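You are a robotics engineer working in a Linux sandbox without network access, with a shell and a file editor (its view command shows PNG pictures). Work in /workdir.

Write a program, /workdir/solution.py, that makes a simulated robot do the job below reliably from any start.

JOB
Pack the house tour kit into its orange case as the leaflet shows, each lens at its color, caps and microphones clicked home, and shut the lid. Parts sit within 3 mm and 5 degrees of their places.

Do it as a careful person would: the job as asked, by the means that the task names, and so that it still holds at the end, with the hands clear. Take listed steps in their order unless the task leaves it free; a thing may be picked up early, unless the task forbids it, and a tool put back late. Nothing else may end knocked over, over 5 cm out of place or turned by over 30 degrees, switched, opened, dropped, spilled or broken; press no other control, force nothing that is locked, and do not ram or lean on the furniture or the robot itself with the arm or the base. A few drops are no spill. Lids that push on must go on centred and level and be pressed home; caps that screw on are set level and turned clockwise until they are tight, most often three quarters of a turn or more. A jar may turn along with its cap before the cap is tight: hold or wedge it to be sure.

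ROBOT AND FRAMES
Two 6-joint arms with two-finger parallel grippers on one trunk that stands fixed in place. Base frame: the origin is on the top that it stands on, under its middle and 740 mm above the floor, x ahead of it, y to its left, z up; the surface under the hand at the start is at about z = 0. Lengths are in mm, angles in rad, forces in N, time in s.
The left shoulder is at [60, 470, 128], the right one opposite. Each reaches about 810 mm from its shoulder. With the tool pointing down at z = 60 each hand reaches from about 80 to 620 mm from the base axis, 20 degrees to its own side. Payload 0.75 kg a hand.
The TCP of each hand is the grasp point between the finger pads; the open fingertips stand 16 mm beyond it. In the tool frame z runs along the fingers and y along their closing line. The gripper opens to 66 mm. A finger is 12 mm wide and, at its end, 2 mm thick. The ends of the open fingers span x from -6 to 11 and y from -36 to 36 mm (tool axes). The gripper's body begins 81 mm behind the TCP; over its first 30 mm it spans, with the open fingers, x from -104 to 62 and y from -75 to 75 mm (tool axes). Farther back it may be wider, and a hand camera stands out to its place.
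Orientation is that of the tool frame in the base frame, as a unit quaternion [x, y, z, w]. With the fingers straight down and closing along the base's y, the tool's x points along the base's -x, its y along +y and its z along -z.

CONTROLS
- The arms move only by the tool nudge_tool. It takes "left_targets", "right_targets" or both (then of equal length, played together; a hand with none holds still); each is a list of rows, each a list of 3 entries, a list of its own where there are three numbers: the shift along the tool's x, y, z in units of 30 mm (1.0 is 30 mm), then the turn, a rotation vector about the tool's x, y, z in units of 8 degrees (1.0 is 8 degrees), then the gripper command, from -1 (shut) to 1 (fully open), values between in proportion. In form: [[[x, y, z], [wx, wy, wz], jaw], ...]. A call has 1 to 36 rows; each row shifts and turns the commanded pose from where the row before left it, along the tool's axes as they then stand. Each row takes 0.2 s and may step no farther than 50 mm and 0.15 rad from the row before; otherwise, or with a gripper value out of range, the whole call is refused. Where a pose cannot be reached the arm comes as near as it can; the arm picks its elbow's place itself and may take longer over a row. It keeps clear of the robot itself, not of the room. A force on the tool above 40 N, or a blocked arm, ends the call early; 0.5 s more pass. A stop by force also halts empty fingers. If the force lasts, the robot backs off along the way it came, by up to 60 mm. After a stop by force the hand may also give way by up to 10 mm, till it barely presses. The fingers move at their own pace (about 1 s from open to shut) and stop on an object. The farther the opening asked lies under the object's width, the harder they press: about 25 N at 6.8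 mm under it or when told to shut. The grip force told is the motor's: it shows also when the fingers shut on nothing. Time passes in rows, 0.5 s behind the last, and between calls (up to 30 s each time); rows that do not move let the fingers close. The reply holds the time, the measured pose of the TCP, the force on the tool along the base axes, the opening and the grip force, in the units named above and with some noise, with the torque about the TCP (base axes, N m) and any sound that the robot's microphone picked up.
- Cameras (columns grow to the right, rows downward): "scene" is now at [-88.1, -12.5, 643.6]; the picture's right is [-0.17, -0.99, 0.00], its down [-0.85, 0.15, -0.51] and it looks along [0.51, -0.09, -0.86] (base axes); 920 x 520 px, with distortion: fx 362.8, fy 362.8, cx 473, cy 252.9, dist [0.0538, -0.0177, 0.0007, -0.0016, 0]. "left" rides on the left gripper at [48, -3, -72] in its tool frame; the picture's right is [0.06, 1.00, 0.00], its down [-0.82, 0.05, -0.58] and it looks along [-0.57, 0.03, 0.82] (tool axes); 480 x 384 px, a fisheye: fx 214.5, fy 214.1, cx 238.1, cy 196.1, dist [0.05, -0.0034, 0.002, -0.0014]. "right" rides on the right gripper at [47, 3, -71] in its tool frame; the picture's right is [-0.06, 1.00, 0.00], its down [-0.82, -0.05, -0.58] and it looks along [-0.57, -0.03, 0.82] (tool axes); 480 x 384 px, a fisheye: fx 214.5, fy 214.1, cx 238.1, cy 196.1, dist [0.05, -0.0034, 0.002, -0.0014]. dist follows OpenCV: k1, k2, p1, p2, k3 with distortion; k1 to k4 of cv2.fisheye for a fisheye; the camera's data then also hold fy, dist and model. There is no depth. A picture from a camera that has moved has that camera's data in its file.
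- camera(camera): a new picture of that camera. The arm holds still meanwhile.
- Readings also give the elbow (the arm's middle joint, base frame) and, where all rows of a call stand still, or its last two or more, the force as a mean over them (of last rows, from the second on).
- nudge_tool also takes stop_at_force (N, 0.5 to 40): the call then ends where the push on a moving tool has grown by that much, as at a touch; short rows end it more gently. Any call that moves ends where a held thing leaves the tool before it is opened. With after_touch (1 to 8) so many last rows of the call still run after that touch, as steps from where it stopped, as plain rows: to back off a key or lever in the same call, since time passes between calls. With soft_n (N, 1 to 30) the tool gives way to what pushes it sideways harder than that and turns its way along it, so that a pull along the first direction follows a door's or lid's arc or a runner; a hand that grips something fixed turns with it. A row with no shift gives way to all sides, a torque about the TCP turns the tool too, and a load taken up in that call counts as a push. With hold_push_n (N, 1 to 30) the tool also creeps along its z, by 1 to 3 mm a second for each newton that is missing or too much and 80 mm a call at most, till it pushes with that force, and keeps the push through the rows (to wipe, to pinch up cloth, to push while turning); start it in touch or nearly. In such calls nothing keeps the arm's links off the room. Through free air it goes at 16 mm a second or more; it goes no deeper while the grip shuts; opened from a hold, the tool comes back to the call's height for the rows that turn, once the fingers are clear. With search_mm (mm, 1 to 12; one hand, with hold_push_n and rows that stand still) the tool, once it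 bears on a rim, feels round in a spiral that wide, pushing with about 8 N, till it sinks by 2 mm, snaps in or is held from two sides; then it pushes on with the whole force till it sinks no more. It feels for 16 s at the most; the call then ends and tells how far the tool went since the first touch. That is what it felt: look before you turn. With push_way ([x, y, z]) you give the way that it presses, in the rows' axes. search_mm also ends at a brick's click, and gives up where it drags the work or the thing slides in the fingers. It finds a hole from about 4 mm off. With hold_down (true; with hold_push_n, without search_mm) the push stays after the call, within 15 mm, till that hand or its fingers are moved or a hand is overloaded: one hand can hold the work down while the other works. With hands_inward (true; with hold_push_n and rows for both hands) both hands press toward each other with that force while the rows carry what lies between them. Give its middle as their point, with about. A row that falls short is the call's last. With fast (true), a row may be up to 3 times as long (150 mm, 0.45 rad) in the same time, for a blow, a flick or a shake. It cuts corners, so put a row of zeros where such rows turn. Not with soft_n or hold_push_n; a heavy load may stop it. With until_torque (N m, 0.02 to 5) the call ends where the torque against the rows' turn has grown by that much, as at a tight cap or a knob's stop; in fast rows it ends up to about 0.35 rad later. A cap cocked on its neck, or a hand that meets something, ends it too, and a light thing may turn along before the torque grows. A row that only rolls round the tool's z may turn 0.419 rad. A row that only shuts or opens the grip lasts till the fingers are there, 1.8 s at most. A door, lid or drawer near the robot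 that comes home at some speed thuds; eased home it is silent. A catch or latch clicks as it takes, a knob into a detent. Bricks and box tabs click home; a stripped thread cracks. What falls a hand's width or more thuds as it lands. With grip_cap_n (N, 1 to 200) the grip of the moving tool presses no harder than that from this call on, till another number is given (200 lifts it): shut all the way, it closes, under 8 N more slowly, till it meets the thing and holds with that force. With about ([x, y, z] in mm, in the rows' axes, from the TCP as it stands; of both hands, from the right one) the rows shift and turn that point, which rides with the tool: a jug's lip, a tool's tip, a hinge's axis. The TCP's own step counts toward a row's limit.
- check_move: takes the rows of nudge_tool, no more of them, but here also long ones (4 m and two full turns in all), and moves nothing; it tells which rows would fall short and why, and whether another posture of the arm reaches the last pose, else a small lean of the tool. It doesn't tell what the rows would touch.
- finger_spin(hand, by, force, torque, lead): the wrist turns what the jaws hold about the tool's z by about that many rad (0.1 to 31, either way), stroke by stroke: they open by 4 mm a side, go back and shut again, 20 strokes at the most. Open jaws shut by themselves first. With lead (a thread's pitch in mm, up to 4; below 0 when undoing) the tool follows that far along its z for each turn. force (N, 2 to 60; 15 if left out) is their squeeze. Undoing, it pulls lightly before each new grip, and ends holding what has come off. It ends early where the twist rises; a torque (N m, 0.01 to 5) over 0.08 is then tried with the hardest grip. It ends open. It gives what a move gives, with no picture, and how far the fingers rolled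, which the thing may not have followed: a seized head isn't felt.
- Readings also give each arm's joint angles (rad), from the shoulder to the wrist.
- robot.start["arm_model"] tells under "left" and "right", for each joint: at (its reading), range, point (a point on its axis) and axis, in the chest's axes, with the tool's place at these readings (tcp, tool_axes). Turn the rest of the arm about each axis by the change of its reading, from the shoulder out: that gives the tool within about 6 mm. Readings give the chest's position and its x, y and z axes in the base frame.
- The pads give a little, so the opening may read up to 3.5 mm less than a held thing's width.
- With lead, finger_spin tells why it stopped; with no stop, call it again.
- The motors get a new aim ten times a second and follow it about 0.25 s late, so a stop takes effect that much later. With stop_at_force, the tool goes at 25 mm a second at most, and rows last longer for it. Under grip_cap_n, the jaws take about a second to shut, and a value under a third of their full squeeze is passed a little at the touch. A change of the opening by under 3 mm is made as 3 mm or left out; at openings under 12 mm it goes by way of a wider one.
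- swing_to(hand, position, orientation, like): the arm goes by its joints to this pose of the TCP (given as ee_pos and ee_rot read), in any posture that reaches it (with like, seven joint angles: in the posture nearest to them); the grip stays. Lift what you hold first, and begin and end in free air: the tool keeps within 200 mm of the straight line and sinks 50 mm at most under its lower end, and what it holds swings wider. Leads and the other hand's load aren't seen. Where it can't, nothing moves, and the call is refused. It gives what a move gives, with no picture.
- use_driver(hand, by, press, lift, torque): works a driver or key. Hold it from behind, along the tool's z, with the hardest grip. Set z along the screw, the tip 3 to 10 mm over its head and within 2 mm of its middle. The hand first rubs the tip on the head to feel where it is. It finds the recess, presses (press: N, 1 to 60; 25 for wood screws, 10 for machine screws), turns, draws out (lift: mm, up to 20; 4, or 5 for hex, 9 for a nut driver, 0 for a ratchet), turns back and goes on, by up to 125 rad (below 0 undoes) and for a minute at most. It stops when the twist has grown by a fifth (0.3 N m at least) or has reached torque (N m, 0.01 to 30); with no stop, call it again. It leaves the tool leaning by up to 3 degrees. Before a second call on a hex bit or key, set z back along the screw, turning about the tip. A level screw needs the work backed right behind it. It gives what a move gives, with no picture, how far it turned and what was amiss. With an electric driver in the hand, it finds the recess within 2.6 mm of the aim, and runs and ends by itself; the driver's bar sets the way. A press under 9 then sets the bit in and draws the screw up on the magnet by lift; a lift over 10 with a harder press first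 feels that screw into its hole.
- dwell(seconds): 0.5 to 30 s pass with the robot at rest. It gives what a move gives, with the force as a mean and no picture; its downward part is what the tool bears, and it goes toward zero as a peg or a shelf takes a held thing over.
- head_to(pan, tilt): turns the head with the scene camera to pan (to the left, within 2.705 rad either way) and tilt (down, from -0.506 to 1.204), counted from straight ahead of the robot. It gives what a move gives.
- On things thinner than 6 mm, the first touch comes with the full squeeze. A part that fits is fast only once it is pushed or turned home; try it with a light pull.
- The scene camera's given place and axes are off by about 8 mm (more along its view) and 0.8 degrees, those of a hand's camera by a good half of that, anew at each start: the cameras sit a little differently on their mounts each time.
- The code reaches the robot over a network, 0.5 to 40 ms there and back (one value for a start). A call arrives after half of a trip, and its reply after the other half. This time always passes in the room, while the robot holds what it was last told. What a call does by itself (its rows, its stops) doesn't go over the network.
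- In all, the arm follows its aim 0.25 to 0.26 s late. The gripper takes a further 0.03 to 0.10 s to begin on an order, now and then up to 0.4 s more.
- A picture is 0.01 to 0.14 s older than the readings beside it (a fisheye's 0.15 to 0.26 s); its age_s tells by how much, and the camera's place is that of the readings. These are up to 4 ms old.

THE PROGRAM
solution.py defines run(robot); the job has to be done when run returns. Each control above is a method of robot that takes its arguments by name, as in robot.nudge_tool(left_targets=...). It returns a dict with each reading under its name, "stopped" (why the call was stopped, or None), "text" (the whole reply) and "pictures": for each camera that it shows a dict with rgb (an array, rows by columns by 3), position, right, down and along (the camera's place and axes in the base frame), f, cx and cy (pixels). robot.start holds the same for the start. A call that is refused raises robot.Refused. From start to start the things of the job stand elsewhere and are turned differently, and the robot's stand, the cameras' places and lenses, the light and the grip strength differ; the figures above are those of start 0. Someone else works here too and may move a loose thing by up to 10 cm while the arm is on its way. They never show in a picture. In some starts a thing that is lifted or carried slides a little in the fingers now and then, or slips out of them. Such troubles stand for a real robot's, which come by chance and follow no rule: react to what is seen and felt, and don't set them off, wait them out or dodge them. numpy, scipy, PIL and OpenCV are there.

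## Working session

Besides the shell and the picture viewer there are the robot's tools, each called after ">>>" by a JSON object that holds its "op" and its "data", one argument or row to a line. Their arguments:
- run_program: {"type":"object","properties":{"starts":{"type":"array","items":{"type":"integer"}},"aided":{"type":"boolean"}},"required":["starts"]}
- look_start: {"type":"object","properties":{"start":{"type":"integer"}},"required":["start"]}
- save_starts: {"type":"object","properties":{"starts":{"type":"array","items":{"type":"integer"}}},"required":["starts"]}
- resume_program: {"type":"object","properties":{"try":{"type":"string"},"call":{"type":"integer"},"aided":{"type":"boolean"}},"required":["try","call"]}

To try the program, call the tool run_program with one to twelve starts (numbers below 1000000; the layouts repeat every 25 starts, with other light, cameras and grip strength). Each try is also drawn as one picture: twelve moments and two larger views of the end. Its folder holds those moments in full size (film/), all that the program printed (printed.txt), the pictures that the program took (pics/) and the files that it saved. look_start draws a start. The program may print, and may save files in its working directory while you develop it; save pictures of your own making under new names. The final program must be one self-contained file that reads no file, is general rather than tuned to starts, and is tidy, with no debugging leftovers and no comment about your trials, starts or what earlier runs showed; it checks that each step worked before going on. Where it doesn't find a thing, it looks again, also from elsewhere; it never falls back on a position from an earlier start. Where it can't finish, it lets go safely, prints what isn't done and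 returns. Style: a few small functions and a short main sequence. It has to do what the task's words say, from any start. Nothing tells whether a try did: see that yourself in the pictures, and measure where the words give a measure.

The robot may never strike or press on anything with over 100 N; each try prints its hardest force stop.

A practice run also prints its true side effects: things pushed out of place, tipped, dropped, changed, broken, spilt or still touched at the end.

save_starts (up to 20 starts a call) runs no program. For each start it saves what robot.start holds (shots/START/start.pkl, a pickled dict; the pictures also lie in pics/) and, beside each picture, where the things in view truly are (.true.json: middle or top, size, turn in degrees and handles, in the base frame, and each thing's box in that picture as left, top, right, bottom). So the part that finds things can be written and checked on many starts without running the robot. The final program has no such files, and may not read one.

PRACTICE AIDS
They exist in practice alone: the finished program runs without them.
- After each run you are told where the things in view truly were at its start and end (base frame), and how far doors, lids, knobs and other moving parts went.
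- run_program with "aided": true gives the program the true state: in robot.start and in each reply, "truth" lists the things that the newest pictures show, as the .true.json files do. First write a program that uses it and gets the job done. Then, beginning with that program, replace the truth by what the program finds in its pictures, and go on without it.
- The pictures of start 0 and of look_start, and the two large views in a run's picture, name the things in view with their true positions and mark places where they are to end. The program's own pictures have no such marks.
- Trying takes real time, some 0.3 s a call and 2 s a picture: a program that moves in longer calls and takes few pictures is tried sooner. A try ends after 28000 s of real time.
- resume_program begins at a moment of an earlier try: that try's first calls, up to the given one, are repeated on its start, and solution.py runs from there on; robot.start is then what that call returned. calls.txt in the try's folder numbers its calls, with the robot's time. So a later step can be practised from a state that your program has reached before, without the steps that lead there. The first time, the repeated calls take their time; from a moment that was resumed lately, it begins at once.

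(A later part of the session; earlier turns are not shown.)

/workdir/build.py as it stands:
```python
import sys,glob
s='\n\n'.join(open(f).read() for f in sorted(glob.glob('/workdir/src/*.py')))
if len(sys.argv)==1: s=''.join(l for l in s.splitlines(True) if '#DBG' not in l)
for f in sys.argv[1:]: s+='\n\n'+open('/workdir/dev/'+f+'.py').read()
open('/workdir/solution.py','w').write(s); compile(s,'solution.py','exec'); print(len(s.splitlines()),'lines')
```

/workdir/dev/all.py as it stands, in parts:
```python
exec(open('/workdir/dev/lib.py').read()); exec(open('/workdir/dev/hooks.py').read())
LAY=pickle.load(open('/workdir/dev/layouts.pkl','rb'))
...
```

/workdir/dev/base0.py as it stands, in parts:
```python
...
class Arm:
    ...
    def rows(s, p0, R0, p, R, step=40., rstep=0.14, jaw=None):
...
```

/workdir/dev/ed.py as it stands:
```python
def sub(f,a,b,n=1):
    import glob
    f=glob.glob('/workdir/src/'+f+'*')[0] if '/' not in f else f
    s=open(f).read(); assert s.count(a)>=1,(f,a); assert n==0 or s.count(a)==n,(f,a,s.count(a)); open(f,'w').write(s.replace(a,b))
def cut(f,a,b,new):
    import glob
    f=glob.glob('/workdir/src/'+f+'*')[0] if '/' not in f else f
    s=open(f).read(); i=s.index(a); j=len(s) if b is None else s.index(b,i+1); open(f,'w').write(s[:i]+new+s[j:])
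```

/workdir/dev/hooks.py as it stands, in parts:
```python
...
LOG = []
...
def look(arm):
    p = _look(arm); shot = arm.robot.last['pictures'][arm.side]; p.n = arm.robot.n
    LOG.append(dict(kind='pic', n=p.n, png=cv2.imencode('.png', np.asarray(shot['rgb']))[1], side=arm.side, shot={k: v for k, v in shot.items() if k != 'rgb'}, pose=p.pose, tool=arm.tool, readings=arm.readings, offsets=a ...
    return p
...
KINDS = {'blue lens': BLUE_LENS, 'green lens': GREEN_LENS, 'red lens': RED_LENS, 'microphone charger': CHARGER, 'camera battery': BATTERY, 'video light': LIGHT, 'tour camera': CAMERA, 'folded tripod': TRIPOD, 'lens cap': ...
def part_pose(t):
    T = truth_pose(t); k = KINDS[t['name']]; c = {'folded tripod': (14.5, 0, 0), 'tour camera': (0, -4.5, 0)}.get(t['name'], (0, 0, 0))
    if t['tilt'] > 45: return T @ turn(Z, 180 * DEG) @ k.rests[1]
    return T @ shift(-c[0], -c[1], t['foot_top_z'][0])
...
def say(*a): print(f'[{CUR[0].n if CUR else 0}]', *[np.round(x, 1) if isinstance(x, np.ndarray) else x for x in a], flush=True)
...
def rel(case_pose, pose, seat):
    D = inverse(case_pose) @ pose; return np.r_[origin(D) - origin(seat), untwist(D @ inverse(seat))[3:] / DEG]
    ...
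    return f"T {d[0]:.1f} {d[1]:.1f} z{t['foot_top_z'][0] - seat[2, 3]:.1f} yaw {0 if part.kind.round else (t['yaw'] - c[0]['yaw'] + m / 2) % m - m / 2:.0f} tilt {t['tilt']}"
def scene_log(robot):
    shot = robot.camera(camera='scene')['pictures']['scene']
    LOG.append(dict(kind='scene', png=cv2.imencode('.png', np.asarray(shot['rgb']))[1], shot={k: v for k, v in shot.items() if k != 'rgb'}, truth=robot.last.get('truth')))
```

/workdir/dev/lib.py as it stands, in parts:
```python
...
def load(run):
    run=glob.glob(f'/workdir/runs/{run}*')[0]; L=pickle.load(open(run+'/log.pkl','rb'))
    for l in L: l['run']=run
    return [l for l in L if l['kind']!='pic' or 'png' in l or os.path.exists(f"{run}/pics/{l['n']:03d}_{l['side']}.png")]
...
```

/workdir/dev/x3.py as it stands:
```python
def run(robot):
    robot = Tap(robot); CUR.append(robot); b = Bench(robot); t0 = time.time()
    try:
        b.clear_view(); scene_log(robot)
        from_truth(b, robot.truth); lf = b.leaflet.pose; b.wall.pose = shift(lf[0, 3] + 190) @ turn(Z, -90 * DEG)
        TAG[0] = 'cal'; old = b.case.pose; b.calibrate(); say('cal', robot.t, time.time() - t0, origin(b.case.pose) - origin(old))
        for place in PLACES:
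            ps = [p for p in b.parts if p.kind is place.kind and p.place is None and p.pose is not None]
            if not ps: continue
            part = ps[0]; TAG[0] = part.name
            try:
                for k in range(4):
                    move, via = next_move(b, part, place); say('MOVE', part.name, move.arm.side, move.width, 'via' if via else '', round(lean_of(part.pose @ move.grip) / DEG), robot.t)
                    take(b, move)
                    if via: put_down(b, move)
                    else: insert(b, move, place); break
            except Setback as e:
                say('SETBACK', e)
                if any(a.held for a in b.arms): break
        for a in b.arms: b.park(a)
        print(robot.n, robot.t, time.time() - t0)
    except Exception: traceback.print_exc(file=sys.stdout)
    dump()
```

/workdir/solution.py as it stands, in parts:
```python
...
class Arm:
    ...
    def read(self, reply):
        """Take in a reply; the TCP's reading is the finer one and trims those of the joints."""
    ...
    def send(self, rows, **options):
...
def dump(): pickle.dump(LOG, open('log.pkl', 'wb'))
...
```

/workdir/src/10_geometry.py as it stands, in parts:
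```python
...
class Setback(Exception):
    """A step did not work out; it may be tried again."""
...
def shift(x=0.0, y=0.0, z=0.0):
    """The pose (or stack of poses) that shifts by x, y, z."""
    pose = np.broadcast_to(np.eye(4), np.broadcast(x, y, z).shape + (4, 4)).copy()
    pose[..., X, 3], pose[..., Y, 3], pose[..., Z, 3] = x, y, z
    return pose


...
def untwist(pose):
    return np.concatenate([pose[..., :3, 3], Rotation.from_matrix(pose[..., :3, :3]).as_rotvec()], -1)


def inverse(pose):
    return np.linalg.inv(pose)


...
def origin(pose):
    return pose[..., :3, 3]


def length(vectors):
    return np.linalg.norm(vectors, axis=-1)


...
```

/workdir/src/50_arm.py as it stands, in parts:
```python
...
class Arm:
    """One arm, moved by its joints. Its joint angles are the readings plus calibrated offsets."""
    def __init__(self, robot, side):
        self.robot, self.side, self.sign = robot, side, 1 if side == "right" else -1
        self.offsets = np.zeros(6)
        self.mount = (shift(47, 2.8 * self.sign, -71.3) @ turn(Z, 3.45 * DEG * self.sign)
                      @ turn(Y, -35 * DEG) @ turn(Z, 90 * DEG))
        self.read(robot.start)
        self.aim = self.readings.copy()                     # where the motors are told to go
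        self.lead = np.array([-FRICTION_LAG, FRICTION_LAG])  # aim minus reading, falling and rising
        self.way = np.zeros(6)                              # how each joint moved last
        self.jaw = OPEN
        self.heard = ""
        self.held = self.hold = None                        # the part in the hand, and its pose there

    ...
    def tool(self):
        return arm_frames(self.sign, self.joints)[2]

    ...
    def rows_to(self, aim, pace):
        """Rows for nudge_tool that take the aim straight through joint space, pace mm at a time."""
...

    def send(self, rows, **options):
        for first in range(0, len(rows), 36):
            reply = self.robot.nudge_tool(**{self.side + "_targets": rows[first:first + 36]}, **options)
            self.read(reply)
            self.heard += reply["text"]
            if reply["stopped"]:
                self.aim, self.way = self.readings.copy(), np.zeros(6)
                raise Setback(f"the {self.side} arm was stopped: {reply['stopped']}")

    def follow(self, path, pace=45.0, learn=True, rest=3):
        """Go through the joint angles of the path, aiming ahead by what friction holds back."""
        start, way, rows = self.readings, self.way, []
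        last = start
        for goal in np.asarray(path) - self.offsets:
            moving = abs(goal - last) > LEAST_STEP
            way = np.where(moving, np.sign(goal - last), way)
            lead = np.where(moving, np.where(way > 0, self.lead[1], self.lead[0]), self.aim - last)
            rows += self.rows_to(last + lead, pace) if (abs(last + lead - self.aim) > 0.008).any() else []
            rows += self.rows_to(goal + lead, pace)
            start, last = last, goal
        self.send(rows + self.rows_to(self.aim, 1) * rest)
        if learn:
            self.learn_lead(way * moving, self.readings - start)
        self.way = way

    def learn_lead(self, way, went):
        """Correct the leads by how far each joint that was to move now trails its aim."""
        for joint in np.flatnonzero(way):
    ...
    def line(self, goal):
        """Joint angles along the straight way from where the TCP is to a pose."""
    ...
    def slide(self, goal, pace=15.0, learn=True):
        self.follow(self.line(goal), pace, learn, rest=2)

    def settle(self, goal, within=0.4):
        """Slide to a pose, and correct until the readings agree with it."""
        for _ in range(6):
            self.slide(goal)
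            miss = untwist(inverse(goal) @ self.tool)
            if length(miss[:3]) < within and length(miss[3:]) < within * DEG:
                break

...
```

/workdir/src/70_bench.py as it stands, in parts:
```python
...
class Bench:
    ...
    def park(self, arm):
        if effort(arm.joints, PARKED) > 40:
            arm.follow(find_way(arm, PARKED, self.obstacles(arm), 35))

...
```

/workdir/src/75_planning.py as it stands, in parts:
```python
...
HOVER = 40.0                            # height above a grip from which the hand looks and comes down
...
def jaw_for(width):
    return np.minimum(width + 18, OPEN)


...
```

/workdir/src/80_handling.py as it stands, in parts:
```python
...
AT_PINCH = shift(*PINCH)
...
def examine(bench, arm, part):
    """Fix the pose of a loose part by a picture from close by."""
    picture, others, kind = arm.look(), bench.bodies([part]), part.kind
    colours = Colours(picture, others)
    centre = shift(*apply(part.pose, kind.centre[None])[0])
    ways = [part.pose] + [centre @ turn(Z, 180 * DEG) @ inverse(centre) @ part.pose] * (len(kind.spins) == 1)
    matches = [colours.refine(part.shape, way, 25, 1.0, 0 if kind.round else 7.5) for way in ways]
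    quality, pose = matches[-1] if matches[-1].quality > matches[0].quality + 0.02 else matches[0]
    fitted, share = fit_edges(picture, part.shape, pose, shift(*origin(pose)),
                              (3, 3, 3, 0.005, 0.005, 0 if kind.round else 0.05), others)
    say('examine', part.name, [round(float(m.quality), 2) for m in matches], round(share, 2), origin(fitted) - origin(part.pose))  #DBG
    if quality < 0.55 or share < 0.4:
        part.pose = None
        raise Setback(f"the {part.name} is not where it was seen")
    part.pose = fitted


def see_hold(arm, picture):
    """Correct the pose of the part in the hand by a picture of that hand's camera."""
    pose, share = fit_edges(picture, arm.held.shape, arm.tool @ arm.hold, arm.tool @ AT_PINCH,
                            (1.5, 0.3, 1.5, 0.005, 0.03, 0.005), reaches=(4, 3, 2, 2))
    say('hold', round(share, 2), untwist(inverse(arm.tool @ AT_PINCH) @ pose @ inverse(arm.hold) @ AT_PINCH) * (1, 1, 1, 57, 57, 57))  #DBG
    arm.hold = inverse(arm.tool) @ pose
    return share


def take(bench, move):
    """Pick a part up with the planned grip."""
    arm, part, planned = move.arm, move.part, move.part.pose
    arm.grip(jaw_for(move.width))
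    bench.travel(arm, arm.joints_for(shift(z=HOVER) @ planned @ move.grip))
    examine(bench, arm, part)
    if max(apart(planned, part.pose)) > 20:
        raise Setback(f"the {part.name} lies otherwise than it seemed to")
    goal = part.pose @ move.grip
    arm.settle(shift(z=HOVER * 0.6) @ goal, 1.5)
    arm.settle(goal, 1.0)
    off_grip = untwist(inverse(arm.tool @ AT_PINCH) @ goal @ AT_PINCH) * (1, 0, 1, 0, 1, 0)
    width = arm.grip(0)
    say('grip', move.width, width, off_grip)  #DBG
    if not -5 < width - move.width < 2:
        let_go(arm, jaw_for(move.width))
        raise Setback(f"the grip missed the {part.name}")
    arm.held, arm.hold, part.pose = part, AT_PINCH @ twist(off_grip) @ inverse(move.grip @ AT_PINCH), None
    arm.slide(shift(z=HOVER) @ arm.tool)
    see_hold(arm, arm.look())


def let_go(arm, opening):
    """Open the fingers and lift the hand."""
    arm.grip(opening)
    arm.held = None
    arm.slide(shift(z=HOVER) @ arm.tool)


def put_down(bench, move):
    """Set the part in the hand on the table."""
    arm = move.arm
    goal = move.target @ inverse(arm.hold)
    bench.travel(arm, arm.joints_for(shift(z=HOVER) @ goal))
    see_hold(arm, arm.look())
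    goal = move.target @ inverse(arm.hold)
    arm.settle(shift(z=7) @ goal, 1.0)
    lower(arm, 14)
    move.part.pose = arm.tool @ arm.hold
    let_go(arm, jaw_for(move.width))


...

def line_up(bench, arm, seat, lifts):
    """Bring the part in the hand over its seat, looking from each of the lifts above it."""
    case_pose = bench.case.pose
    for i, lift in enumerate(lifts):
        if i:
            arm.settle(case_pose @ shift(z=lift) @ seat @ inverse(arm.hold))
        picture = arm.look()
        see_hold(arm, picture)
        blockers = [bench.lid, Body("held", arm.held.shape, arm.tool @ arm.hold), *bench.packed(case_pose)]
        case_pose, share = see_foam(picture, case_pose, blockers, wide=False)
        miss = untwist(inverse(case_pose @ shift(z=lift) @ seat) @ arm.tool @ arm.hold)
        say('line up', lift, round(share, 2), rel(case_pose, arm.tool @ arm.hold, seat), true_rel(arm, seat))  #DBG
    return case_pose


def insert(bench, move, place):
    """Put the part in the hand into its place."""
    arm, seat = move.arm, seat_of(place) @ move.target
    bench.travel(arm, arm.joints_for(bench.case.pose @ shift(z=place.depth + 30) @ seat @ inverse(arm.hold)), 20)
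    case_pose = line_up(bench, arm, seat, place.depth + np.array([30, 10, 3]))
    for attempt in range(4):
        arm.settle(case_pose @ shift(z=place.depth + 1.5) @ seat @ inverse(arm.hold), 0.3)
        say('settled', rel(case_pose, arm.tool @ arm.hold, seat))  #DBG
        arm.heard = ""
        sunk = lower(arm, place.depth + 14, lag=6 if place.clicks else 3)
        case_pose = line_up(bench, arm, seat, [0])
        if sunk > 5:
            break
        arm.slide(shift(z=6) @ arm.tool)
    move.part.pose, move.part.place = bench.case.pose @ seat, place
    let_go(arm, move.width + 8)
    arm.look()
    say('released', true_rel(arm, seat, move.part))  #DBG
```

```bash
cd /workdir && head -c 11000 runs/014_start7/printed.txt | cut -c1-130 | sed 's/  */ /g'
```

```text
left 0.92 1.6 [ 0.08 0.5 0.26 -6.59 0.06 3.04]
left 0.93 2.3 [ 0.25 0.7 -0.09 -6.12 1.13 7.01]
left 0.94 2.3 [ 0.09 0.97 -0.43 -6.08 1.26 7.49]
left 0.9 4.7 [-0.09 0.71 -0.07 -5.66 1.29 6.63]
left 0.91 5.7 [-0.07 0.73 -0.1 -5.46 1.25 6.19]
left 0.95 5.3 [-0.01 0.73 -0.11 -5.51 1.24 6.24]
right 0.95 5.2 [ 2.15 0.61 -0.7 -4.22 -0.24 2.45]
right 0.93 5.1 [ 2.09 0.27 -0.24 -3.93 -0.09 2.65]
right 0.89 4.4 [ 1.87 0.32 -0.21 -3.8 -0.34 1.92]
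right 0.9 4.4 [ 1.81 0.36 -0.39 -3.72 -0.18 1.66]
right 0.94 4.6 [ 1.8 0.37 -0.41 -3.75 -0.14 1.54]
right 0.92 5.4 [ 1.81 0.36 -0.38 -3.76 -0.08 1.37]
[33] cal 79.6 104.268630027771 [-4.5 1.8 0. ]
[33] MOVE tripod left 28.0 0 79.6
[37] examine tripod [0.92, 0.86] 0.86 [-2.4 3.7 -3.9]
[46] grip 28.0 27.4 [-0.6 -0. 0. -0. 0. 0. ]
[48] hold 0.92 [ 0.7 -0.1 -0.3 0.2 -0.8 0.5]
[50] hold 0.89 [-0. 0. 0.2 0. 0.1 -0. ]
[50] line up 44 0.91 [ 0.5 0.5 42.6 0.6 0.7 -0.7] T 3.7 1.0 z42.0 yaw -1 tilt 2
[57] hold 0.85 [-0. -0. 0. 0. -0.1 -0. ]
[57] line up 24 0.91 [ 1.8 2.1 25. 0.2 -0.5 0.1] T 4.7 3.0 z26.0 yaw 0 tilt 1
[60] hold 0.84 [-0. 0.2 -0.7 -0. 0.8 0.2]
[60] line up 17 0.9 [-0.4 0.3 17.6 0.1 0.7 -0.3] T 2.7 1.1 z17.0 yaw 0 tilt 1
[66] settled [-0.8 0.5 15.9 0.1 -0.1 0.1]
[67] lower 2.0 [ 0.3 -0.1 -0.7] [ 3.1 -3.3 -0.6] False
[68] lower 4.0 [ 0.2 -0.4 -1.7] [ 2.8 -3. -1.6] False
[69] lower 6.0 [-0.2 0.1 -3.6] [ 2.4 -3.2 -1.3] False
[70] lower 8.0 [ 0.1 -0.3 -3.5] [ 2.5 -2.7 -0.9] False
[71] hold 0.92 [-0. 0.1 -0.3 -0.1 0.3 0. ]
[71] line up 0 0.92 [-0.5 0.5 12.3 0.5 -0.1 0. ] T 2.7 1.1 z13.0 yaw 0 tilt 1
[78] settled [ 0.6 0.8 15.8 -0.1 -0.2 0. ]
[79] lower 2.0 [ 0.5 -0.7 -0.7] [-2.1 2. 0.3] False
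[80] lower 4.0 [ 1.7 -1.6 -1.7] [ 0.6 -0.3 -0.4] False
[81] lower 6.0 [ 2.8 -1.5 -2.3] [-0.3 -1.5 4.6] False
[82] hold 0.83 [ 0.2 -0.1 0.2 -0. -0.4 -0. ]
[82] line up 0 0.9 [ 2.2 4. 13.6 0.6 -1. 0.3] T 4.7 4.0 z14.0 yaw 0 tilt 1
[89] settled [ 0.9 1.4 15.5 0.3 -0.2 0.2]
[90] lower 2.0 [ 0.4 -0.6 -0.1] [-2.5 2.6 -1.2] False
[91] lower 4.0 [ 0.9 -1.7 -0.3] [-1.7 2. 0.1] False
[92] hold 0.82 [ 0.2 0. -0.1 -0.1 0.6 -0.1]
[92] line up 0 0.9 [ 2.2 2.5 15.3 0.6 0. 0.4] T 5.7 3.0 z15.0 yaw 0 tilt 1
[98] settled [-0.1 0.1 15.3 -0.1 -0.1 -0.1]
[99] lower 2.0 [-0.9 0.5 -1.6] [ 3. -3.8 -1.5] False
[100] lower 4.0 [-0.8 -0.4 -1.9] [ 2.9 -3.3 -1.1] False
[101] lower 6.0 [-0.4 0.1 -2.6] [ 2.5 -0.9 2.9] False
[102] hold 0.78 [ 0.5 0.1 -0.6 0. -0.1 0.1]
[102] line up 0 0.91 [-0.1 0.1 13.1 0.2 -0.4 0.2] T 3.6 0.0 z13.0 yaw 0 tilt 0
[106] released T 1.7 1.1 z-2.0 yaw 0 tilt 0
[106] MOVE camera right 58.0 0 167.4
[110] examine camera [0.87, 0.65] 0.78 [-0.6 -0.2 -0.6]
[116] grip 58.0 57.4 [-0.6 0. 0.3 0. -0. -0. ]
[118] hold 0.84 [-0.1 0.2 -0.1 0.1 1.1 0.3]
[121] hold 0.78 [ 0.3 -0.2 0.5 0.1 -0.8 -0.1]
[121] line up 56 0.87 [ 1. -1.2 53.1 -1.2 -0.5 -0.4] T 0.8 -1.2 z54.0 yaw 0 tilt 1
[128] hold 0.8 [ 0. 0.1 -0.1 0. -0.2 -0.1]
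[128] line up 36 0.89 [-2. -0.2 36.8 -0.2 0.3 0.3] T -2.2 -0.1 z39.0 yaw 0 tilt 0
[135] hold 0.74 [-0.1 0.1 0.3 -0. 0.1 0.2]
[135] line up 29 0.95 [ 0.6 0.1 28.4 0. -0.1 -0.2] T 0.8 -0.2 z30.0 yaw 0 tilt 0
[141] settled [-0.5 2.3 30.1 0.3 0.2 0.3]
[142] lower 2.0 [0.2 0. 0.3] [ 1.4 1. -1.3] False
[143] lower 4.0 [1.1 1. 0.6] [ 2.4 2.9 -1.8] False
[144] hold 0.76 [ 0. -0. -0.1 -0. 0.1 0.1]
[144] line up 0 0.91 [-1.2 3. 30.6 0.5 0.3 0.4] T -1.1 3.9 z32.0 yaw 0 tilt 1
[151] settled [-0.6 0.6 28.2 0.2 0.1 -0. ]
[152] lower 2.0 [ 0.3 0.9 -0.4] [-0.4 -0.9 -0.9] False
[153] lower 4.0 [ 0.7 1.6 -1.3] [ 0.1 -0.4 -0.6] False
[154] lower 6.0 [ 0.8 1.4 -3.5] [0.6 0.6 0.3] False
[155] lower 8.0 [ 0.8 1.4 -4.4] [-0.2 0.7 5.8] False
[156] hold 0.74 [ 0. 0.1 -0.2 0. -1.6 -0.3]
[156] line up 0 0.95 [-3. 1.4 24.2 -1. 0.7 0.2] T -3.1 1.9 z26.0 yaw 0 tilt 1
[163] settled [-0.5 -0. 26.7 -0. 0.1 -0.1]
[164] lower 2.0 [0.5 0.6 0.1] [-2.4 -1.4 -1.6] False
[165] lower 4.0 [ 0.9 1.2 -0.2] [-0.7 -2.1 -0.7] False
[166] hold 0.68 [-0.3 0. 0.5 -0.2 -1.2 -0.5]
[166] line up 0 0.94 [-1.6 0.3 26.3 -1. 0.1 0.4] T -2.1 1.9 z28.0 yaw -1 tilt 2
[170] settled [-0.3 0.1 27.5 0.2 0. 0.2]
[171] lower 2.0 [ 0.4 0.6 -0.2] [ 0.7 -0.1 0. ] False
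[172] lower 4.0 [-0. 0.2 -2.7] [1. 0.9 0.2] False
[173] lower 6.0 [ 0.5 0.1 -3.7] [0. 0.8 1.6] False
[174] lower 8.0 [ 0.6 0. -3.9] [-0.8 -0.8 8. ] False
[175] hold 0.69 [-0. 0. 0.1 -0.2 -0.6 -0.3]
[175] line up 0 0.87 [-0.3 0.3 23.1 -0.2 0.1 0.4] T -0.1 1.9 z24.0 yaw -1 tilt 3
[179] released T -0.2 -3.1 z6.0 yaw 2 tilt 46
[179] MOVE light right 22.0 0 257.9
[182] examine light [0.83, 0.83] 0.82 [-1.6 0.4 -0.2]
[188] grip 22.0 21.1 [-0.2 0. -0.6 -0. -0. 0. ]
[190] hold 1.0 [-0.3 0. -0.4 0.1 0.3 0.1]
[192] hold 0.78 [-0.3 0.3 -0.4 0.2 1.4 -0.5]
[192] line up 56 0.95 [ 1.6 2.2 56.3 0.5 -2.2 0.5] T 2.2 2.6 z57.0 yaw 0 tilt 0
[197] hold 0.84 [ 0. 0.1 -0. -0. 0.1 -0.4]
[197] line up 36 0.92 [ 0.3 0.2 35.9 0.1 -0.1 0.3] T 1.2 0.6 z36.0 yaw -1 tilt 2
[204] hold 0.76 [ 0.4 0.1 -0.9 -0.3 1.3 -0. ]
[204] line up 29 0.94 [ 1.2 0.1 30.7 -0.2 -1.2 0.1] T 1.2 1.6 z29.0 yaw -1 tilt 2
[210] settled [-1.5 2.6 32.3 0.8 0.8 -0. ]
[211] lower 2.0 [0.1 0. 0.2] [ 2.3 4.5 -0.1] False
[212] lower 4.0 [0.4 0.4 0.3] [ 3. 5.6 -0.9] False
[213] hold 0.89 [-0.4 -0.2 0.9 -0.1 -1.2 0.1]
[213] line up 0 0.93 [-2.8 3.4 31.7 0.8 2.1 -0.2] T -0.8 3.6 z30.0 yaw -1 tilt 4
[220] settled [ 0.2 -0.6 27.7 -0. -0.1 0.2]
[221] lower 2.0 [0.3 0.1 0.8] [ 3.8 3.8 -1.2] False
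[222] lower 4.0 [0.5 1.1 0.4] [ 4.4 5.4 -0.6] False
[223] hold 0.8 [ 0.1 0.1 -0.4 0.2 0.4 0. ]
[223] line up 0 0.91 [-0.9 0.2 28.9 0.3 -0.1 0.2] T 0.2 0.6 z27.0 yaw -1 tilt 2
[230] settled [ 0.7 0.3 25.7 0.1 -0.4 0.1]
[231] lower 2.0 [-0.5 -0.2 -1.5] [ 3.9 7.2 -0.2] False
[232] lower 4.0 [-0.8 -0.1 -4.2] [ 4.6 6.6 -0.8] False
[233] lower 6.0 [-0.8 -0.1 -4.1] [ 1.5 1.8 -1.4] False
[234] lower 8.0 [-0.7 0.6 -3.9] [ 3.5 3.2 -0.5] False
[235] hold 0.78 [ 0.3 -0.1 -0.2 -0.4 1. -0.1]
[235] line up 0 0.93 [ 0.4 -0.3 21.3 0. -1.1 0.4] T 0.2 0.6 z20.0 yaw -1 tilt 2
[242] settled [-0.1 0.7 27.7 0.1 0.1 -0. ]
[243] lower 2.0 [ 0.1 0.2 -0.1] [-1.6 -1.1 -0.2] False
[244] lower 4.0 [ 0.1 0.4 -1. ] [-1.4 -1.4 -0.1] False
[245] hold 0.65 [ 0.3 0.2 -0.3 -0.6 0.8 0. ]
[245] line up 0 0.94 [ 0.1 0.3 27.2 -0.5 -0.7 0. ] T 0.2 1.6 z25.0 yaw -1 tilt 3
[249] released T -0.9 -0.4 z-1.0 yaw -1 tilt 27
[249] MOVE battery right 13.0 via 0 339.6
[252] examine battery [0.76] 0.95 [-0.2 1.8 -2.2]
[257] grip 13.0 11.9 [-0.1 -0. 0.9 -0. -0. 0. ]
[259] hold 1.0 [ 0.3 -0.1 -1.9 -0.1 -0.9 -0.1]
[261] hold 0.9 [-0.1 0.2 0.4 -0.2 1.4 0.1]
[266] lower 2.0 [-0.1 0. -1.4] [-0.8 -1.8 -0.2] False
[267] lower 4.0 [ 0.6 0.9 -3.3] [-1.1 -0.7 0.6] False
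[268] lower 6.0 [ 1.3 1.6 -4.1] [-0.7 -0.6 0.7] False
[270] MOVE battery left 13.0 via 30 369.2
[274] examine battery [0.75] 1.0 [-5.6 6.8 -3.4]
[288] grip 13.0 12.2 [-1.4 0. 2.5 -0. -0. -0. ]
[290] hold 1.0 [-1.6 0.3 1. 0. -0.1 0. ]
[292] hold 0.93 [-0.1 -0.3 -1.5 -0. 0.8 -0. ]
[294] lower 2.0 [-0.1 -0.3 -1.9] [-0.1 -0.6 1.6] False
[295] lower 4.0 [ 0.1 -0.3 -4.6] [ 0.3 -0.7 0.6] False
[296] lower 6.0 [-0.3 0.2 -6.5] [-0.2 -0.9 1.6] False
[297] lower 8.0 [-0.1 0.1 -8.4] [ 1. -1. 1.3] False
[298] lower 10.0 [ 0.3 0. -10.5] [0. 0.3 1.1] False
[299] lower 12.0 [ 0.5 0.1 -11.6] [ 0.1 -0.6 4.1] False
[300] lower 14.0 [ 0.6 0.2 -11.9] [ 1.5 -1.6 10.3] False
[302] MOVE battery left 13.0 0 419.4
[305] examine battery [0.47] 0.89 [-0.4 -0.2 1.5]
[305] SETBACK the battery is not where it was seen
[305] MOVE battery right 13.0 15 422.1
[309] examine battery [0.83] 0.78 [-2.7 -1.2 -1.5]
[313] grip 13.0 12.2 [-0.5 -0. 0.4 -0. -0. 0. ]
[315] hold 1.0 [-0.5 -0.5 0. 0.3 -0.6 -0.2]
[317] hold 1.0 [-0.3 0.4 -0.1 0. 2.5 -0.1]
[317] line up 55 0.87 [ 2. 1.3 52.5 -0.4 -3.1 -0.1] T 2.1 1.9 z53.0 yaw 0 tilt 1
[324] hold 1.0 [ 0. 0.1 -0.1 -0.1 -0.1 0.1]
[324] line up 35 0.89 [-0.9 -1.5 38.3 -0.3 0.4 -0.1] T 0.0 -1.0 z38.0 yaw 0 tilt 2
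[331] hold 0.98 [-0.2 -0.2 0.3 -0.1 -0.2 0.1]
[331] line up 28 0.89 [ 0.5 -0.6 24.4 -0.4 -0.4 0. ] T 2.1 -0.1 z25.0 yaw 0 tilt 1
[337] settled [ 0.9 0.3 25. 0. -0.3 -0.2]
[338] lower 2.0 [ 0.1 0.3 -0.1] [4.1 6.9 0.7] False
[339] lower 4.0 [-0.3 0.9 -0.6] [3.8 6.7 0.1] False
[340] hold 1.0 [0. 0. 0.1 0.1 0.1 0. ]
[340] line up 0 0.93 [ 0. -0.1 24.9 0.1 -0.2 -0.1] T 1.1 0.9 z25.0 yaw 0 tilt 2
[347] settled [-0.2 -0.1 26.3 -0. -0. 0. ]
[348] lower 2.0 [ 0.4 0.4 -1.9] [1.3 2.1 0.3] False
[349] lower 4.0 [ 0.8 1. -1.8] [1.3 0.4 1.1] False
[350] lower 6.0 [ 0.1 0.3 -7.1] [1.2 1.5 0.7] False
[351] lower 8.0 [ 0.2 0.4 -8. ] [2.2 1.3 0.9] False
[352] lower 10.0 [ 0.4 0.6 -8.7] [1.8 2.1 1.6] False
[353] lower 12.0 [ 0.4 0.9 -9.2] [ 0.6 -0.5 0.5] False
[354] lower 14.0 [ 0.3 0.9 -11.2] [ 0.6 -0.1 0.7] False
[355] lower 16.0 [ 0.4 0.7 -14.3] [1.3 1.2 1.1] False
[356] lower 18.0 [ 0.5 0.7 -16.1] [1. 1.8 0. ] False
[357] lower 20.0 [ 0.4 0.5 -18.5] [2. 2.8 1.5] False
[358] lower 22.0 [ 0.5 0.7 -19.3] [0.9 1.6 1.5] False
[359] lower 24.0 [ 0.4 0.7 -21.2] [1.7 0.1 1.5] False
[360] lower 26.0 [ 0.5 0.8 -21.8] [-1.2 -0.5 1.3] False
[361] hold 0.72 [-0.5 0.1 0.5 -0.2 -0.9 0.2]
[361] line up 0 0.89 [-2.4 0.6 3.8 0.1 1.1 0.2] T 0.1 1.0 z4.0 yaw 0 tilt 2
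[364] released T 0.1 1.0 z0.0 yaw -1 tilt 0
[364] MOVE blue lens left 34.0 15 492.2
[368] examine blue lens [0.77] 0.88 [-4. 2.4 2.4]
[374] grip 34.0 32.7 [0.3 0. 0.2 0. 0. 0. ]
[376] hold 0.95 [ 0.9 0. -0.1 -0. 2.5 0.1]
[378] hold 0.97 [ 0.1 0. 0.1 -0. 0.2 0. ]
[378] line up 48.0 0.96 [-0.1 -3.2 47.2 -0.4 0.6 -0.2] T 0.1 -2.2 z47.0 yaw 0 tilt 1
[385] hold 0.97 [ 0.3 0. -0.2 -0.2 1.2 -0.1]
[385] line up 28.0 0.95 [-0.3 -0.8 27.9 -0.9 0.8 0.3] T 0.2 0.8 z27.0 yaw 0 tilt 2
[392] hold 0.99 [ 0.1 -0. -0.1 0.2 0.4 0. ]
[392] line up 21.0 0.96 [-1.1 -0.4 20.5 -0.7 0.3 0. ] T 0.2 1.8 z19.0 yaw 0 tilt 3
[398] settled [-1.5 -0.2 17.4 -0.2 0.3 0.2]
[399] lower 2.0 [-0.1 0. -0.4] [ 2.4 -3.1 -0.6] False
[400] lower 4.0 [ 0.1 -0.3 -0.5] [ 1. -2.6 1. ] False
[401] hold 0.95 [ 0. -0.1 -0. 0.4 -0. 0. ]
[401] line up 0 0.97 [-1.3 -0.3 17. -0.3 -0.1 0.2] T -0.8 1.8 z15.0 yaw 0 tilt 3
[408] settled [-1. 0. 17.9 -0.2 0.3 -0. ]
[409] lower 2.0 [-0.1 0.1 -0.4] [-0.4 0.8 2.2] False
[410] lower 4.0 [-0.8 -0.1 -1.4] [-1. 0.4 5.4] False
[411] lower 6.0 [-0.9 0.3 -4. ] [-1. 0.3 1.3] False
[412] lower 8.0 [-1. 0.1 -6.2] [ 0.3 -1.1 0.5] False
[413] lower 10.0 [-0.9 0.4 -8.9] [-1.1 0.9 0.6] False
[414] lower 12.0 [-0.9 0.2 -9.8] [-1.4 1.1 1.3] False
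[415] lower 14.0 [ -1. -0. -11.8] [-2. -0.1 2. ] False
[416]
```

```bash
cd /workdir && ls runs/014_start7 && sed -n '60,62p' runs/014_start7/calls.txt | cut -c1-400; python3 - <<'E'
import pickle
L=pickle.load(open('/workdir/runs/014_start7/log.pkl','rb'))
C=[l for l in L if l['kind']=='call']
print(C[80]['reply']['text'][:900])
print([ (l['n'],l['reply']['text'][-200:]) for l in C if 'click' in l['reply'].get('text','') or 'thud' in l['reply'].get('text','')][:6])
E
grep -n -E "MOVE|released|SETBACK|True|grip|examine" runs/014_start7/printed.txt | sed -n '30,200p' | cut -c1-120| sed 's/  */ /g'
```

```text
calls.txt
film
film.png
log.pkl
pics
printed.txt
solution.py
60 119.6 s camera
61 121.0 s nudge_tool
62 122.1 s nudge_tool
t: 142.2
left_ee_pos: [396.0, 92.5, 74.3]
left_ee_rot: [0.723, 0.689, -0.051, 0.025]
left_wrist_force: [-0.3, -1.5, 4.6]
left_moment: [0.26, 0.06, 0.03]
left_grip_width: 27.4
left_grip_force: 21.3
left_joint angles: [0.803, 0.545, 0.0, 1.3, 0.108, 1.25, -0.848]
left_elbow: [203.0, 321.9, 353.9]
right_ee_pos: [276.5, -492.4, 311.9]
right_ee_rot: [0.05, 0.998, 0.033, 0.032]
right_wrist_force: [0.2, -1.2, 0.3]
right_moment: [0.02, -0.01, -0.02]
right_grip_width: 66.0
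right_grip_force: 0.1
right_joint angles: [-0.171, -0.464, 0.0, 1.738, 0.077, 1.812, -0.051]
right_elbow: [-20.1, -455.9, 423.1]
left joints allow a turn about the tool's z of: [2.094, -3.84]
chest position: [0.1, 0.0, 128.0]
chest axes: [[1.0, 0.0, 0.0], [0.0, 1.0, 0.0], [0.0, 0.0, 1.0]]
head pan, tilt: [0.0, 1.051]
[]
202:[423] MOVE green lens left 34.0 0 559.3
203:[426] examine green lens [0.11] 0.11 [-23.3 -21.7 1.1]
204:[426] SETBACK the green lens is not where it was seen
205:[426] MOVE red lens left 34.0 15 562.9
206:[429] examine red lens [0.84] 0.86 [-5.4 2. 1.3]
207:[435] grip 34.0 32.7 [ 0.4 -0. 0. -0. 0. 0. ]
237:[498] released T 0.2 -0.1 z0.0 yaw 0 tilt 0
238:[498] MOVE cap left 39.0 0 644.0
239:[501] examine cap [0.88] 0.83 [-3.9 1.7 -1.6]
240:[506] grip 39.0 37.6 [-0.4 -0. 0.5 0. -0. 0. ]
267:[555] released T 0.2 0.8 z1.0 yaw 0 tilt 0
268:[555] MOVE cap left 39.0 0 704.4
269:[558] examine cap [0.94] 0.92 [-3.5 2.9 -3.7]
270:[562] grip 39.0 37.6 [ 0.6 0. 0.3 -0. 0. 0. ]
296:[610] released T 0.2 0.9 z-8.0 yaw 0 tilt 0
297:[610] MOVE cap left 39.0 0 763.3
298:[613] examine cap [0.95] 0.94 [-3.1 4.1 -2.6]
299:[621] grip 39.0 38.0 [-0.2 0. 0.8 -0. -0. 0. ]
324:[668] released T -0.8 -0.1 z1.0 yaw 0 tilt 0
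325:[668] MOVE charger right 38.0 0 827.1
326:[672] examine charger [0.78] 0.89 [ 1.1 -0.2 0.9]
327:[682] grip 38.0 37.6 [ 0.5 -0. 1.1 0. -0. 0. ]
366:[749] released T -0.8 0.5 z0.0 yaw 0 tilt 0
367:[749] MOVE microphone right 24.0 via 15 919.1
368:[752] examine microphone [0.93, 0.89] 0.93 [-0. -2.4 -3.1]
369:[756] grip 24.0 23.1 [-0.6 -0. 0.1 0. -0. -0. ]
373:[766] MOVE microphone right 24.0 via 45 942.1
374:[769] examine microphone [0.82, 0.79] 0.83 [ 2.6 3.5 -8. ]
375:[774] grip 24.0 23.1 [ 0.3 0. 0.4 -0. 0. 0. ]
382:[786] MOVE microphone right 14.0 0 969.8
383:[789] examine microphone [0.91, 0.91] 0.9 [ 2.3 0.3 -4.9]
384:[794] grip 14.0 12.9 [ 0.2 0. -0.7 0. -0. 0. ]
422:[864] released T -3.3 0.9 z2.0 yaw -180 tilt 40
423:[864] MOVE microphone right 24.0 via 30 1053.2
424:[867] examine microphone [0.92, 0.88] 0.79 [ 1.1 -2.6 -4.8]
425:[873] SETBACK the right arm was stopped: stopped in row 3 (right hand): the force on the tool passed its limit at 40
```

```bash
cd /workdir && cat > dev/replay.py <<'E'
import pickle,sys,glob,io,contextlib,os
run_dir=glob.glob(f'/workdir/runs/{sys.argv[1]}*')[0]; n=int(run_dir.split('start')[-1])
L=pickle.load(open(run_dir+'/log.pkl','rb')); os.chdir('/tmp')
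src=open(run_dir+'/solution.py').read(); G={}; exec(src,G); import cv2,numpy as np
calls=[l for l in L if l['kind']=='call']; pics={l['n']:l for l in L if l['kind']=='pic'}; scenes=[l for l in L if l['kind']=='scene']
class Fake:
    Refused=type('R',(Exception,),{}); i=0
    start=pickle.load(open(f'/workdir/shots/{n}/start.pkl','rb'))
    def __getattr__(s,name):
        def f(**k):
            c=calls[s.i]; s.i+=1; assert c['name']==name,(s.i,name,c['name']); r=dict(c['reply'])
            if name=='camera':
                p=pics.get(c['n']) or scenes[0]; r['pictures']={k['camera']:dict(p['shot'],rgb=cv2.imdecode(p['png'],1))}
            return r
        return f
OUT=[]; A=G['Arm']; send=A.send
def s2(arm,rows,**o):
    aim=arm.aim.copy(); send(arm,rows,**o); OUT.append(dict(n=arm.robot.n,side=arm.side,aim=aim,q=arm.readings.copy(),lead=arm.lead.copy(),rows=len(rows),t=arm.robot.t,force=arm.force,fn=sys._getframe(1).f_code.co_name,off=arm.offsets))
A.send=s2
with contextlib.redirect_stdout(io.StringIO()) as f: G['run'](Fake())
print(f.getvalue()[-300:]); print(len(OUT)); pickle.dump(OUT,open('/workdir/dev/aims.pkl','wb'))
E
time python3 dev/replay.py 014 && python3 - <<'E'
import pickle,numpy as np
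np.set_printoptions(precision=0,suppress=True,linewidth=200)
O=pickle.load(open('/workdir/dev/aims.pkl','rb'))
S=[o for o in O if 190<=o['n']<=235]; q0=S[1]['q']
for o in S: print(o['n'],o['fn'][:3],o['rows'],'aim',((o['aim']-q0)*1000).round().astype(int),'q',((o['q']-q0)*1000).round().astype(int),'lag',((o['aim']-o['q'])*1000).round().astype(int))
E
```

```text
30 1053.2
[867] examine microphone [0.92, 0.88] 0.79 [ 1.1 -2.6 -4.8]
[873] SETBACK the right arm was stopped: stopped in row 3 (right hand): the force on the tool passed its limit at 40 N (the readings are from after the stop); the commanded pose is now the measured one
874 1069.2 22.1503746509552

739
191 fol 15 aim [   8   41 -164  -25  138   -2] q [   6   33 -158  -28  140    3] lag [ 2  7 -5  3 -2 -5]
193 fol 6 aim [ -2 -21  -2   0   0   0] q [0 0 0 0 0 0] lag [ -2 -21  -2   0   0   0]
194 fol 4 aim [ -4 -30 -30   0  16   8] q [ -1  -8 -18   0  13   5] lag [ -3 -22 -12  -1   3   3]
195 fol 4 aim [ -5 -31 -14  -1   8   9] q [ -1  -9 -19   0  13   7] lag [ -4 -22   5  -1  -4   2]
196 fol 3 aim [ -5 -32  -7  -2   5   7] q [ -2  -9 -13   0   9   7] lag [ -3 -23   5  -2  -4   0]
198 fol 5 aim [ -6  -2  14   3 -19  14] q [ -3  -8  11  -1 -17  10] lag [-3  7  3  3 -2  4]
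199 fol 4 aim [-6 -1 -5  5 -9 14] q [-3 -7 -3  4 -7 14] lag [-2  5 -2  1 -2  0]
200 fol 4 aim [  0 -30  14  -3 -19   6] q [ -3  -9  14   4 -17   9] lag [  3 -21   0  -7  -1  -3]
201 fol 4 aim [  0  -3   2  -5 -14   8] q [ -3 -10  14   0 -16   9] lag [  4   8 -12  -5   3  -1]
202 fol 4 aim [  1   0  -3   5 -12   9] q [ -2 -10  10   5 -15  10] lag [  3  10 -13   0   3  -1]
203 fol 3 aim [ -6   2  -4  -3 -11  10] q [ -4 -10  10   3 -16   9] lag [ -1  12 -14  -6   4   1]
205 fol 4 aim [ -8 -50  58  11 -65   8] q [ -6 -25  49   7 -54   9] lag [ -2 -25   9   4 -11  -1]
206 fol 3 aim [ -8 -54  64  14 -73   6] q [ -6 -35  66  11 -73   7] lag [ -2 -19  -2   3   0  -1]
207 fol 4 aim [ -9 -11  31  14 -48   6] q [ -6 -17  34  11 -43   7] lag [-3  6 -2  2 -5 -1]
208 fol 4 aim [ -9 -48  58  13 -67   6] q [ -7 -25  56  13 -63   7] lag [ -2 -22   2   0  -4  -1]
209 fol 4 aim [ -9 -51  48   4 -66   6] q [ -7 -26  56  11 -63   7] lag [ -2 -25  -8  -7  -3  -1]
210 fol 3 aim [ -8 -54  48   4 -66   6] q [ -7 -40  60   6 -75   7] lag [ -2 -14 -13  -2   9  -1]
211 low 1 aim [ -8 -53  53   4 -72   6] q [ -7 -40  60   6 -75   7] lag [ -1 -13  -7  -2   3  -1]
212 low 1 aim [ -8 -52  58   4 -78   6] q [ -7 -40  60   6 -77   7] lag [ -1 -12  -2  -2  -1  -1]
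214 fol 3 aim [ -8 -56  36   4 -59   6] q [ -7 -41  44   6 -59   7] lag [ -1 -15  -8  -2   0  -1]
215 fol 6 aim [  2   6  12 -10 -27  11] q [ -4 -14  28  -7 -36   9] lag [  6  20 -16  -3   9   2]
216 fol 4 aim [  5   8   4   5 -18  16] q [ -2  -4  11  -1 -22  14] lag [ 7 12 -7  6  4  2]
217 fol 5 aim [  6 -34  24  -5 -28  14] q [  2 -10  21  -1 -24  16] lag [  4 -24   2  -5  -4  -2]
218 fol 4 aim [ -5 -35  13  -7 -31   9] q [ -3 -14  15  -5 -27  10] lag [ -2 -22  -2  -3  -4  -1]
219 fol 5 aim [  3   3  25   5 -31  11] q [ -1 -10  32   0 -36   7] lag [ 5 13 -6  5  5  4]
220 fol 5 aim [  4 -33  10  -5 -24  14] q [  0 -12  21  -3 -25   9] lag [  4 -21 -10  -2   2   5]
221 low 1 aim [  4 -32  16  -5 -30  14] q [  0 -13  20  -3 -26   9] lag [  4 -19  -4  -2  -3   5]
222 low 1 aim [  4 -32  21  -5 -36  14] q [  0 -14  24  -3 -34   9] lag [  3 -17  -3  -2  -2   5]
224 fol 3 aim [  4 -37  -4  -5 -14  14] q [  0 -15   9  -3 -16   9] lag [  4 -22 -13  -2   2   5]
225 fol 4 aim [ -5 -38  30   7 -43  15] q [ -3 -24  41   7 -50  12] lag [ -1 -14 -11   0   7   3]
226 fol 5 aim [  1   4  16  -1 -33  13] q [ -2  -7  28   3 -36  12] lag [  3  11 -12  -3   2   1]
227 fol 4 aim [  1 -31  28  -1 -39  11] q [ -2  -7  24   0 -30  12] lag [  3 -24   4  -1  -8  -1]
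228 fol 3 aim [ -4 -41  37   3 -48   9] q [ -1 -21  38   0 -47  12] lag [ -3 -20  -2   3   0  -3]
229 fol 4 aim [ -5  -2  13   5 -27   6] q [ -3  -7  14   4 -21  12] lag [-2  5 -1  0 -6 -6]
230 fol 4 aim [  1 -36  36  -3 -44   4] q [ -1 -11  29  -3 -36   9] lag [  2 -25   7   0  -9  -5]
231 low 1 aim [  1 -36  41  -3 -50   4] q [ -1 -12  36  -3 -41   9] lag [  2 -23   6  -1  -9  -5]
232 low 1 aim [  1 -35  46  -3 -56   4] q [  0 -14  48  -3 -54   9] lag [  1 -21  -2   0  -2  -5]
233 low 1 aim [  1 -34  52  -3 -62   4] q [  0 -14  48  -3 -54   9] lag [  1 -20   3   0  -8  -5]
234 low 1 aim [  1 -33  56  -3 -68   4] q [  0 -14  48  -3 -57   7] lag [  1 -18   9   0 -11  -3]
real	0m23.162s
user	0m31.684s
sys	0m0.739s
```

```bash
cd /workdir
python3 - <<'E'
exec(open('dev/ed.py').read())
cut('50_','    def send(self','    def follow','''    def send(self, rows, **options):
        """Play the rows; tells whether they ended at a touch, if one was asked for."""
        for first in range(0, len(rows), 36):
            reply = self.robot.nudge_tool(**{self.side + "_targets": rows[first:first + 36]}, **options)
            self.read(reply)
            self.heard += reply["text"]
            if reply["stopped"] or "hold_push_n" in options:
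                self.aim, self.way = self.readings.copy(), np.zeros(6)
            if reply["stopped"] and options:
                say('stopped:', reply["stopped"])  #DBG
                return True
            if reply["stopped"]:
                raise Setback(f"the {self.side} arm was stopped: {reply['stopped']}")
        return False

''')
sub('50_','def follow(self, path, pace=45.0, learn=True, rest=3):','def follow(self, path, pace=45.0, learn=True, rest=3, **options):')
sub('50_','''        self.send(rows + self.rows_to(self.aim, 1) * rest)
''','''        if self.send(rows + self.rows_to(self.aim, 1) * rest, **options):
            return True
''')
sub('50_','''        self.way = way

''','''        self.way = way
        return False

''')
sub('50_','''    def settle(self, goal, within=0.4):''','''    def feel(self, goal, force, pace):
        """Slide toward a pose, but stop at a touch of this force; tells whether there was one."""
        return self.follow(self.line(goal), pace, learn=False, rest=2, stop_at_force=force)

    def push(self, force, **options):
        """Press straight down with a force."""
        down = (-self.tool[Z, :3]).tolist()
        self.send(self.rows_to(self.aim, 1) * 8, hold_push_n=force, push_way=down, **options)

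    def settle(self, goal, within=0.4):''')
sub('50_','for _ in range(6):','for _ in range(2):')
sub('50_','self.held = self.hold = None ','self.held = self.hold = self.grasp = None ')
sub('80_','(3, 3, 3, 0.005, 0.005, 0 if','(3, 3, 0.3, 0.003, 0.003, 0 if')
sub('80_','''arm.held.shape, arm.tool @ arm.hold, arm.tool @ AT_PINCH,
                            (1.5, 0.3, 1.5, 0.005, 0.03, 0.005), reaches=(4, 3, 2, 2))''','''arm.held.shape, arm.tool @ arm.grasp, arm.tool @ AT_PINCH,
                            (1.0, 0.2, 0.5, 0.002, 0.004, 0.002), guess=arm.tool @ arm.hold, reaches=(4, 3, 2, 2))''')
sub('80_','pose @ inverse(arm.hold) @ AT_PINCH','pose @ inverse(arm.grasp) @ AT_PINCH')
sub('80_','''    arm.settle(shift(z=HOVER * 0.6) @ goal, 1.5)
    arm.settle(goal, 1.0)
''','''    arm.settle(shift(z=HOVER * 0.6) @ goal, 2)
    touched = arm.feel(goal, 12, 4)
''')
sub('80_',"say('grip', move.width, width, off_grip)","say('grip', move.width, width, off_grip, touched)")
sub('80_','''    arm.slide(shift(z=HOVER) @ arm.tool)
    see_hold(arm, arm.look())
''','''    arm.grasp = arm.hold
    arm.slide(shift(z=HOVER) @ arm.tool)
    see_hold(arm, arm.look())
''')
cut('80_','    arm.settle(shift(z=7) @ goal','def line_up','''    arm.settle(shift(z=8) @ goal, 2.0)
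    touched = arm.feel(shift(z=-10) @ goal, 5, 1.2)
    say('put down', touched, origin(arm.tool) - origin(goal), arm.force)  #DBG
    move.part.pose = move.target
    let_go(arm, jaw_for(move.width))


''')
sub('80_','arm.settle(case_pose @ shift(z=lift) @ seat @ inverse(arm.hold))','arm.settle(case_pose @ shift(z=lift) @ seat @ inverse(arm.hold), 1.5)')
cut('80_','    case_pose = line_up(bench, arm, seat, place.depth +','    move.part.pose, move.part.place','''    case_pose = line_up(bench, arm, seat, place.depth + np.array([30, 14]))
    for attempt in range(3):
        arm.slide(case_pose @ shift(z=place.depth + 4) @ seat @ inverse(arm.hold))
        say('settled', rel(case_pose, arm.tool @ arm.hold, seat))  #DBG
        t0 = arm.robot.t  #DBG
        arm.push(22 if place.clicks else 10, search_mm=5)
        say('pushed', round(arm.robot.t - t0, 1), rel(case_pose, arm.tool @ arm.hold, seat), arm.force, extra(arm.robot.last['text']))  #DBG
        case_pose = line_up(bench, arm, seat, [0])
        if origin(inverse(case_pose @ seat) @ arm.tool @ arm.hold)[Z] < place.depth - 4:
            break
        arm.slide(shift(z=12) @ arm.tool)
''')
sub('80_',"        miss = untwist(inverse(case_pose @ shift(z=lift) @ seat) @ arm.tool @ arm.hold)\n","")
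sub('/workdir/dev/hooks.py','def scene_log','''def extra(text): return ' | '.join(l for l in text.split('\\n') if not l.startswith(('t:', 'left_', 'right_', 'chest', 'head', 'left joints', 'right joints')))
_send = Arm.send
def send(arm, rows, **o):
    aim = arm.aim.copy(); r = _send(arm, rows, **o); LOG.append(dict(kind='aim', n=arm.robot.n, side=arm.side, aim=aim, q=arm.readings.copy(), off=arm.offsets)); return r
Arm.send = send
def scene_log''')
sub('/workdir/dev/x3.py','''            try:
                for k in range(4):
''','''            for k in range(6):
                try:
                    if part.pose is None:
                        for a in b.arms: b.park(a)
                        scene_log(robot); loose = [part_pose(t) for t in robot.truth if KINDS.get(t['name']) is part.kind and t['foot_top_z'][0] < 3]
                        loose = [T for T in loose if all(p.pose is None or length(origin(p.pose) - origin(T)) > 20 for p in b.parts)]
                        if not loose: break
                        part.pose = loose[0]
''')
sub('/workdir/dev/x3.py','''            except Setback as e:
                say('SETBACK', e)
                if any(a.held for a in b.arms): break
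''','''                except Setback as e:
                    say('SETBACK', e)
                    if any(a.held for a in b.arms): raise
''')
E
python3 build.py hooks x3
```

```text
1393 lines
```

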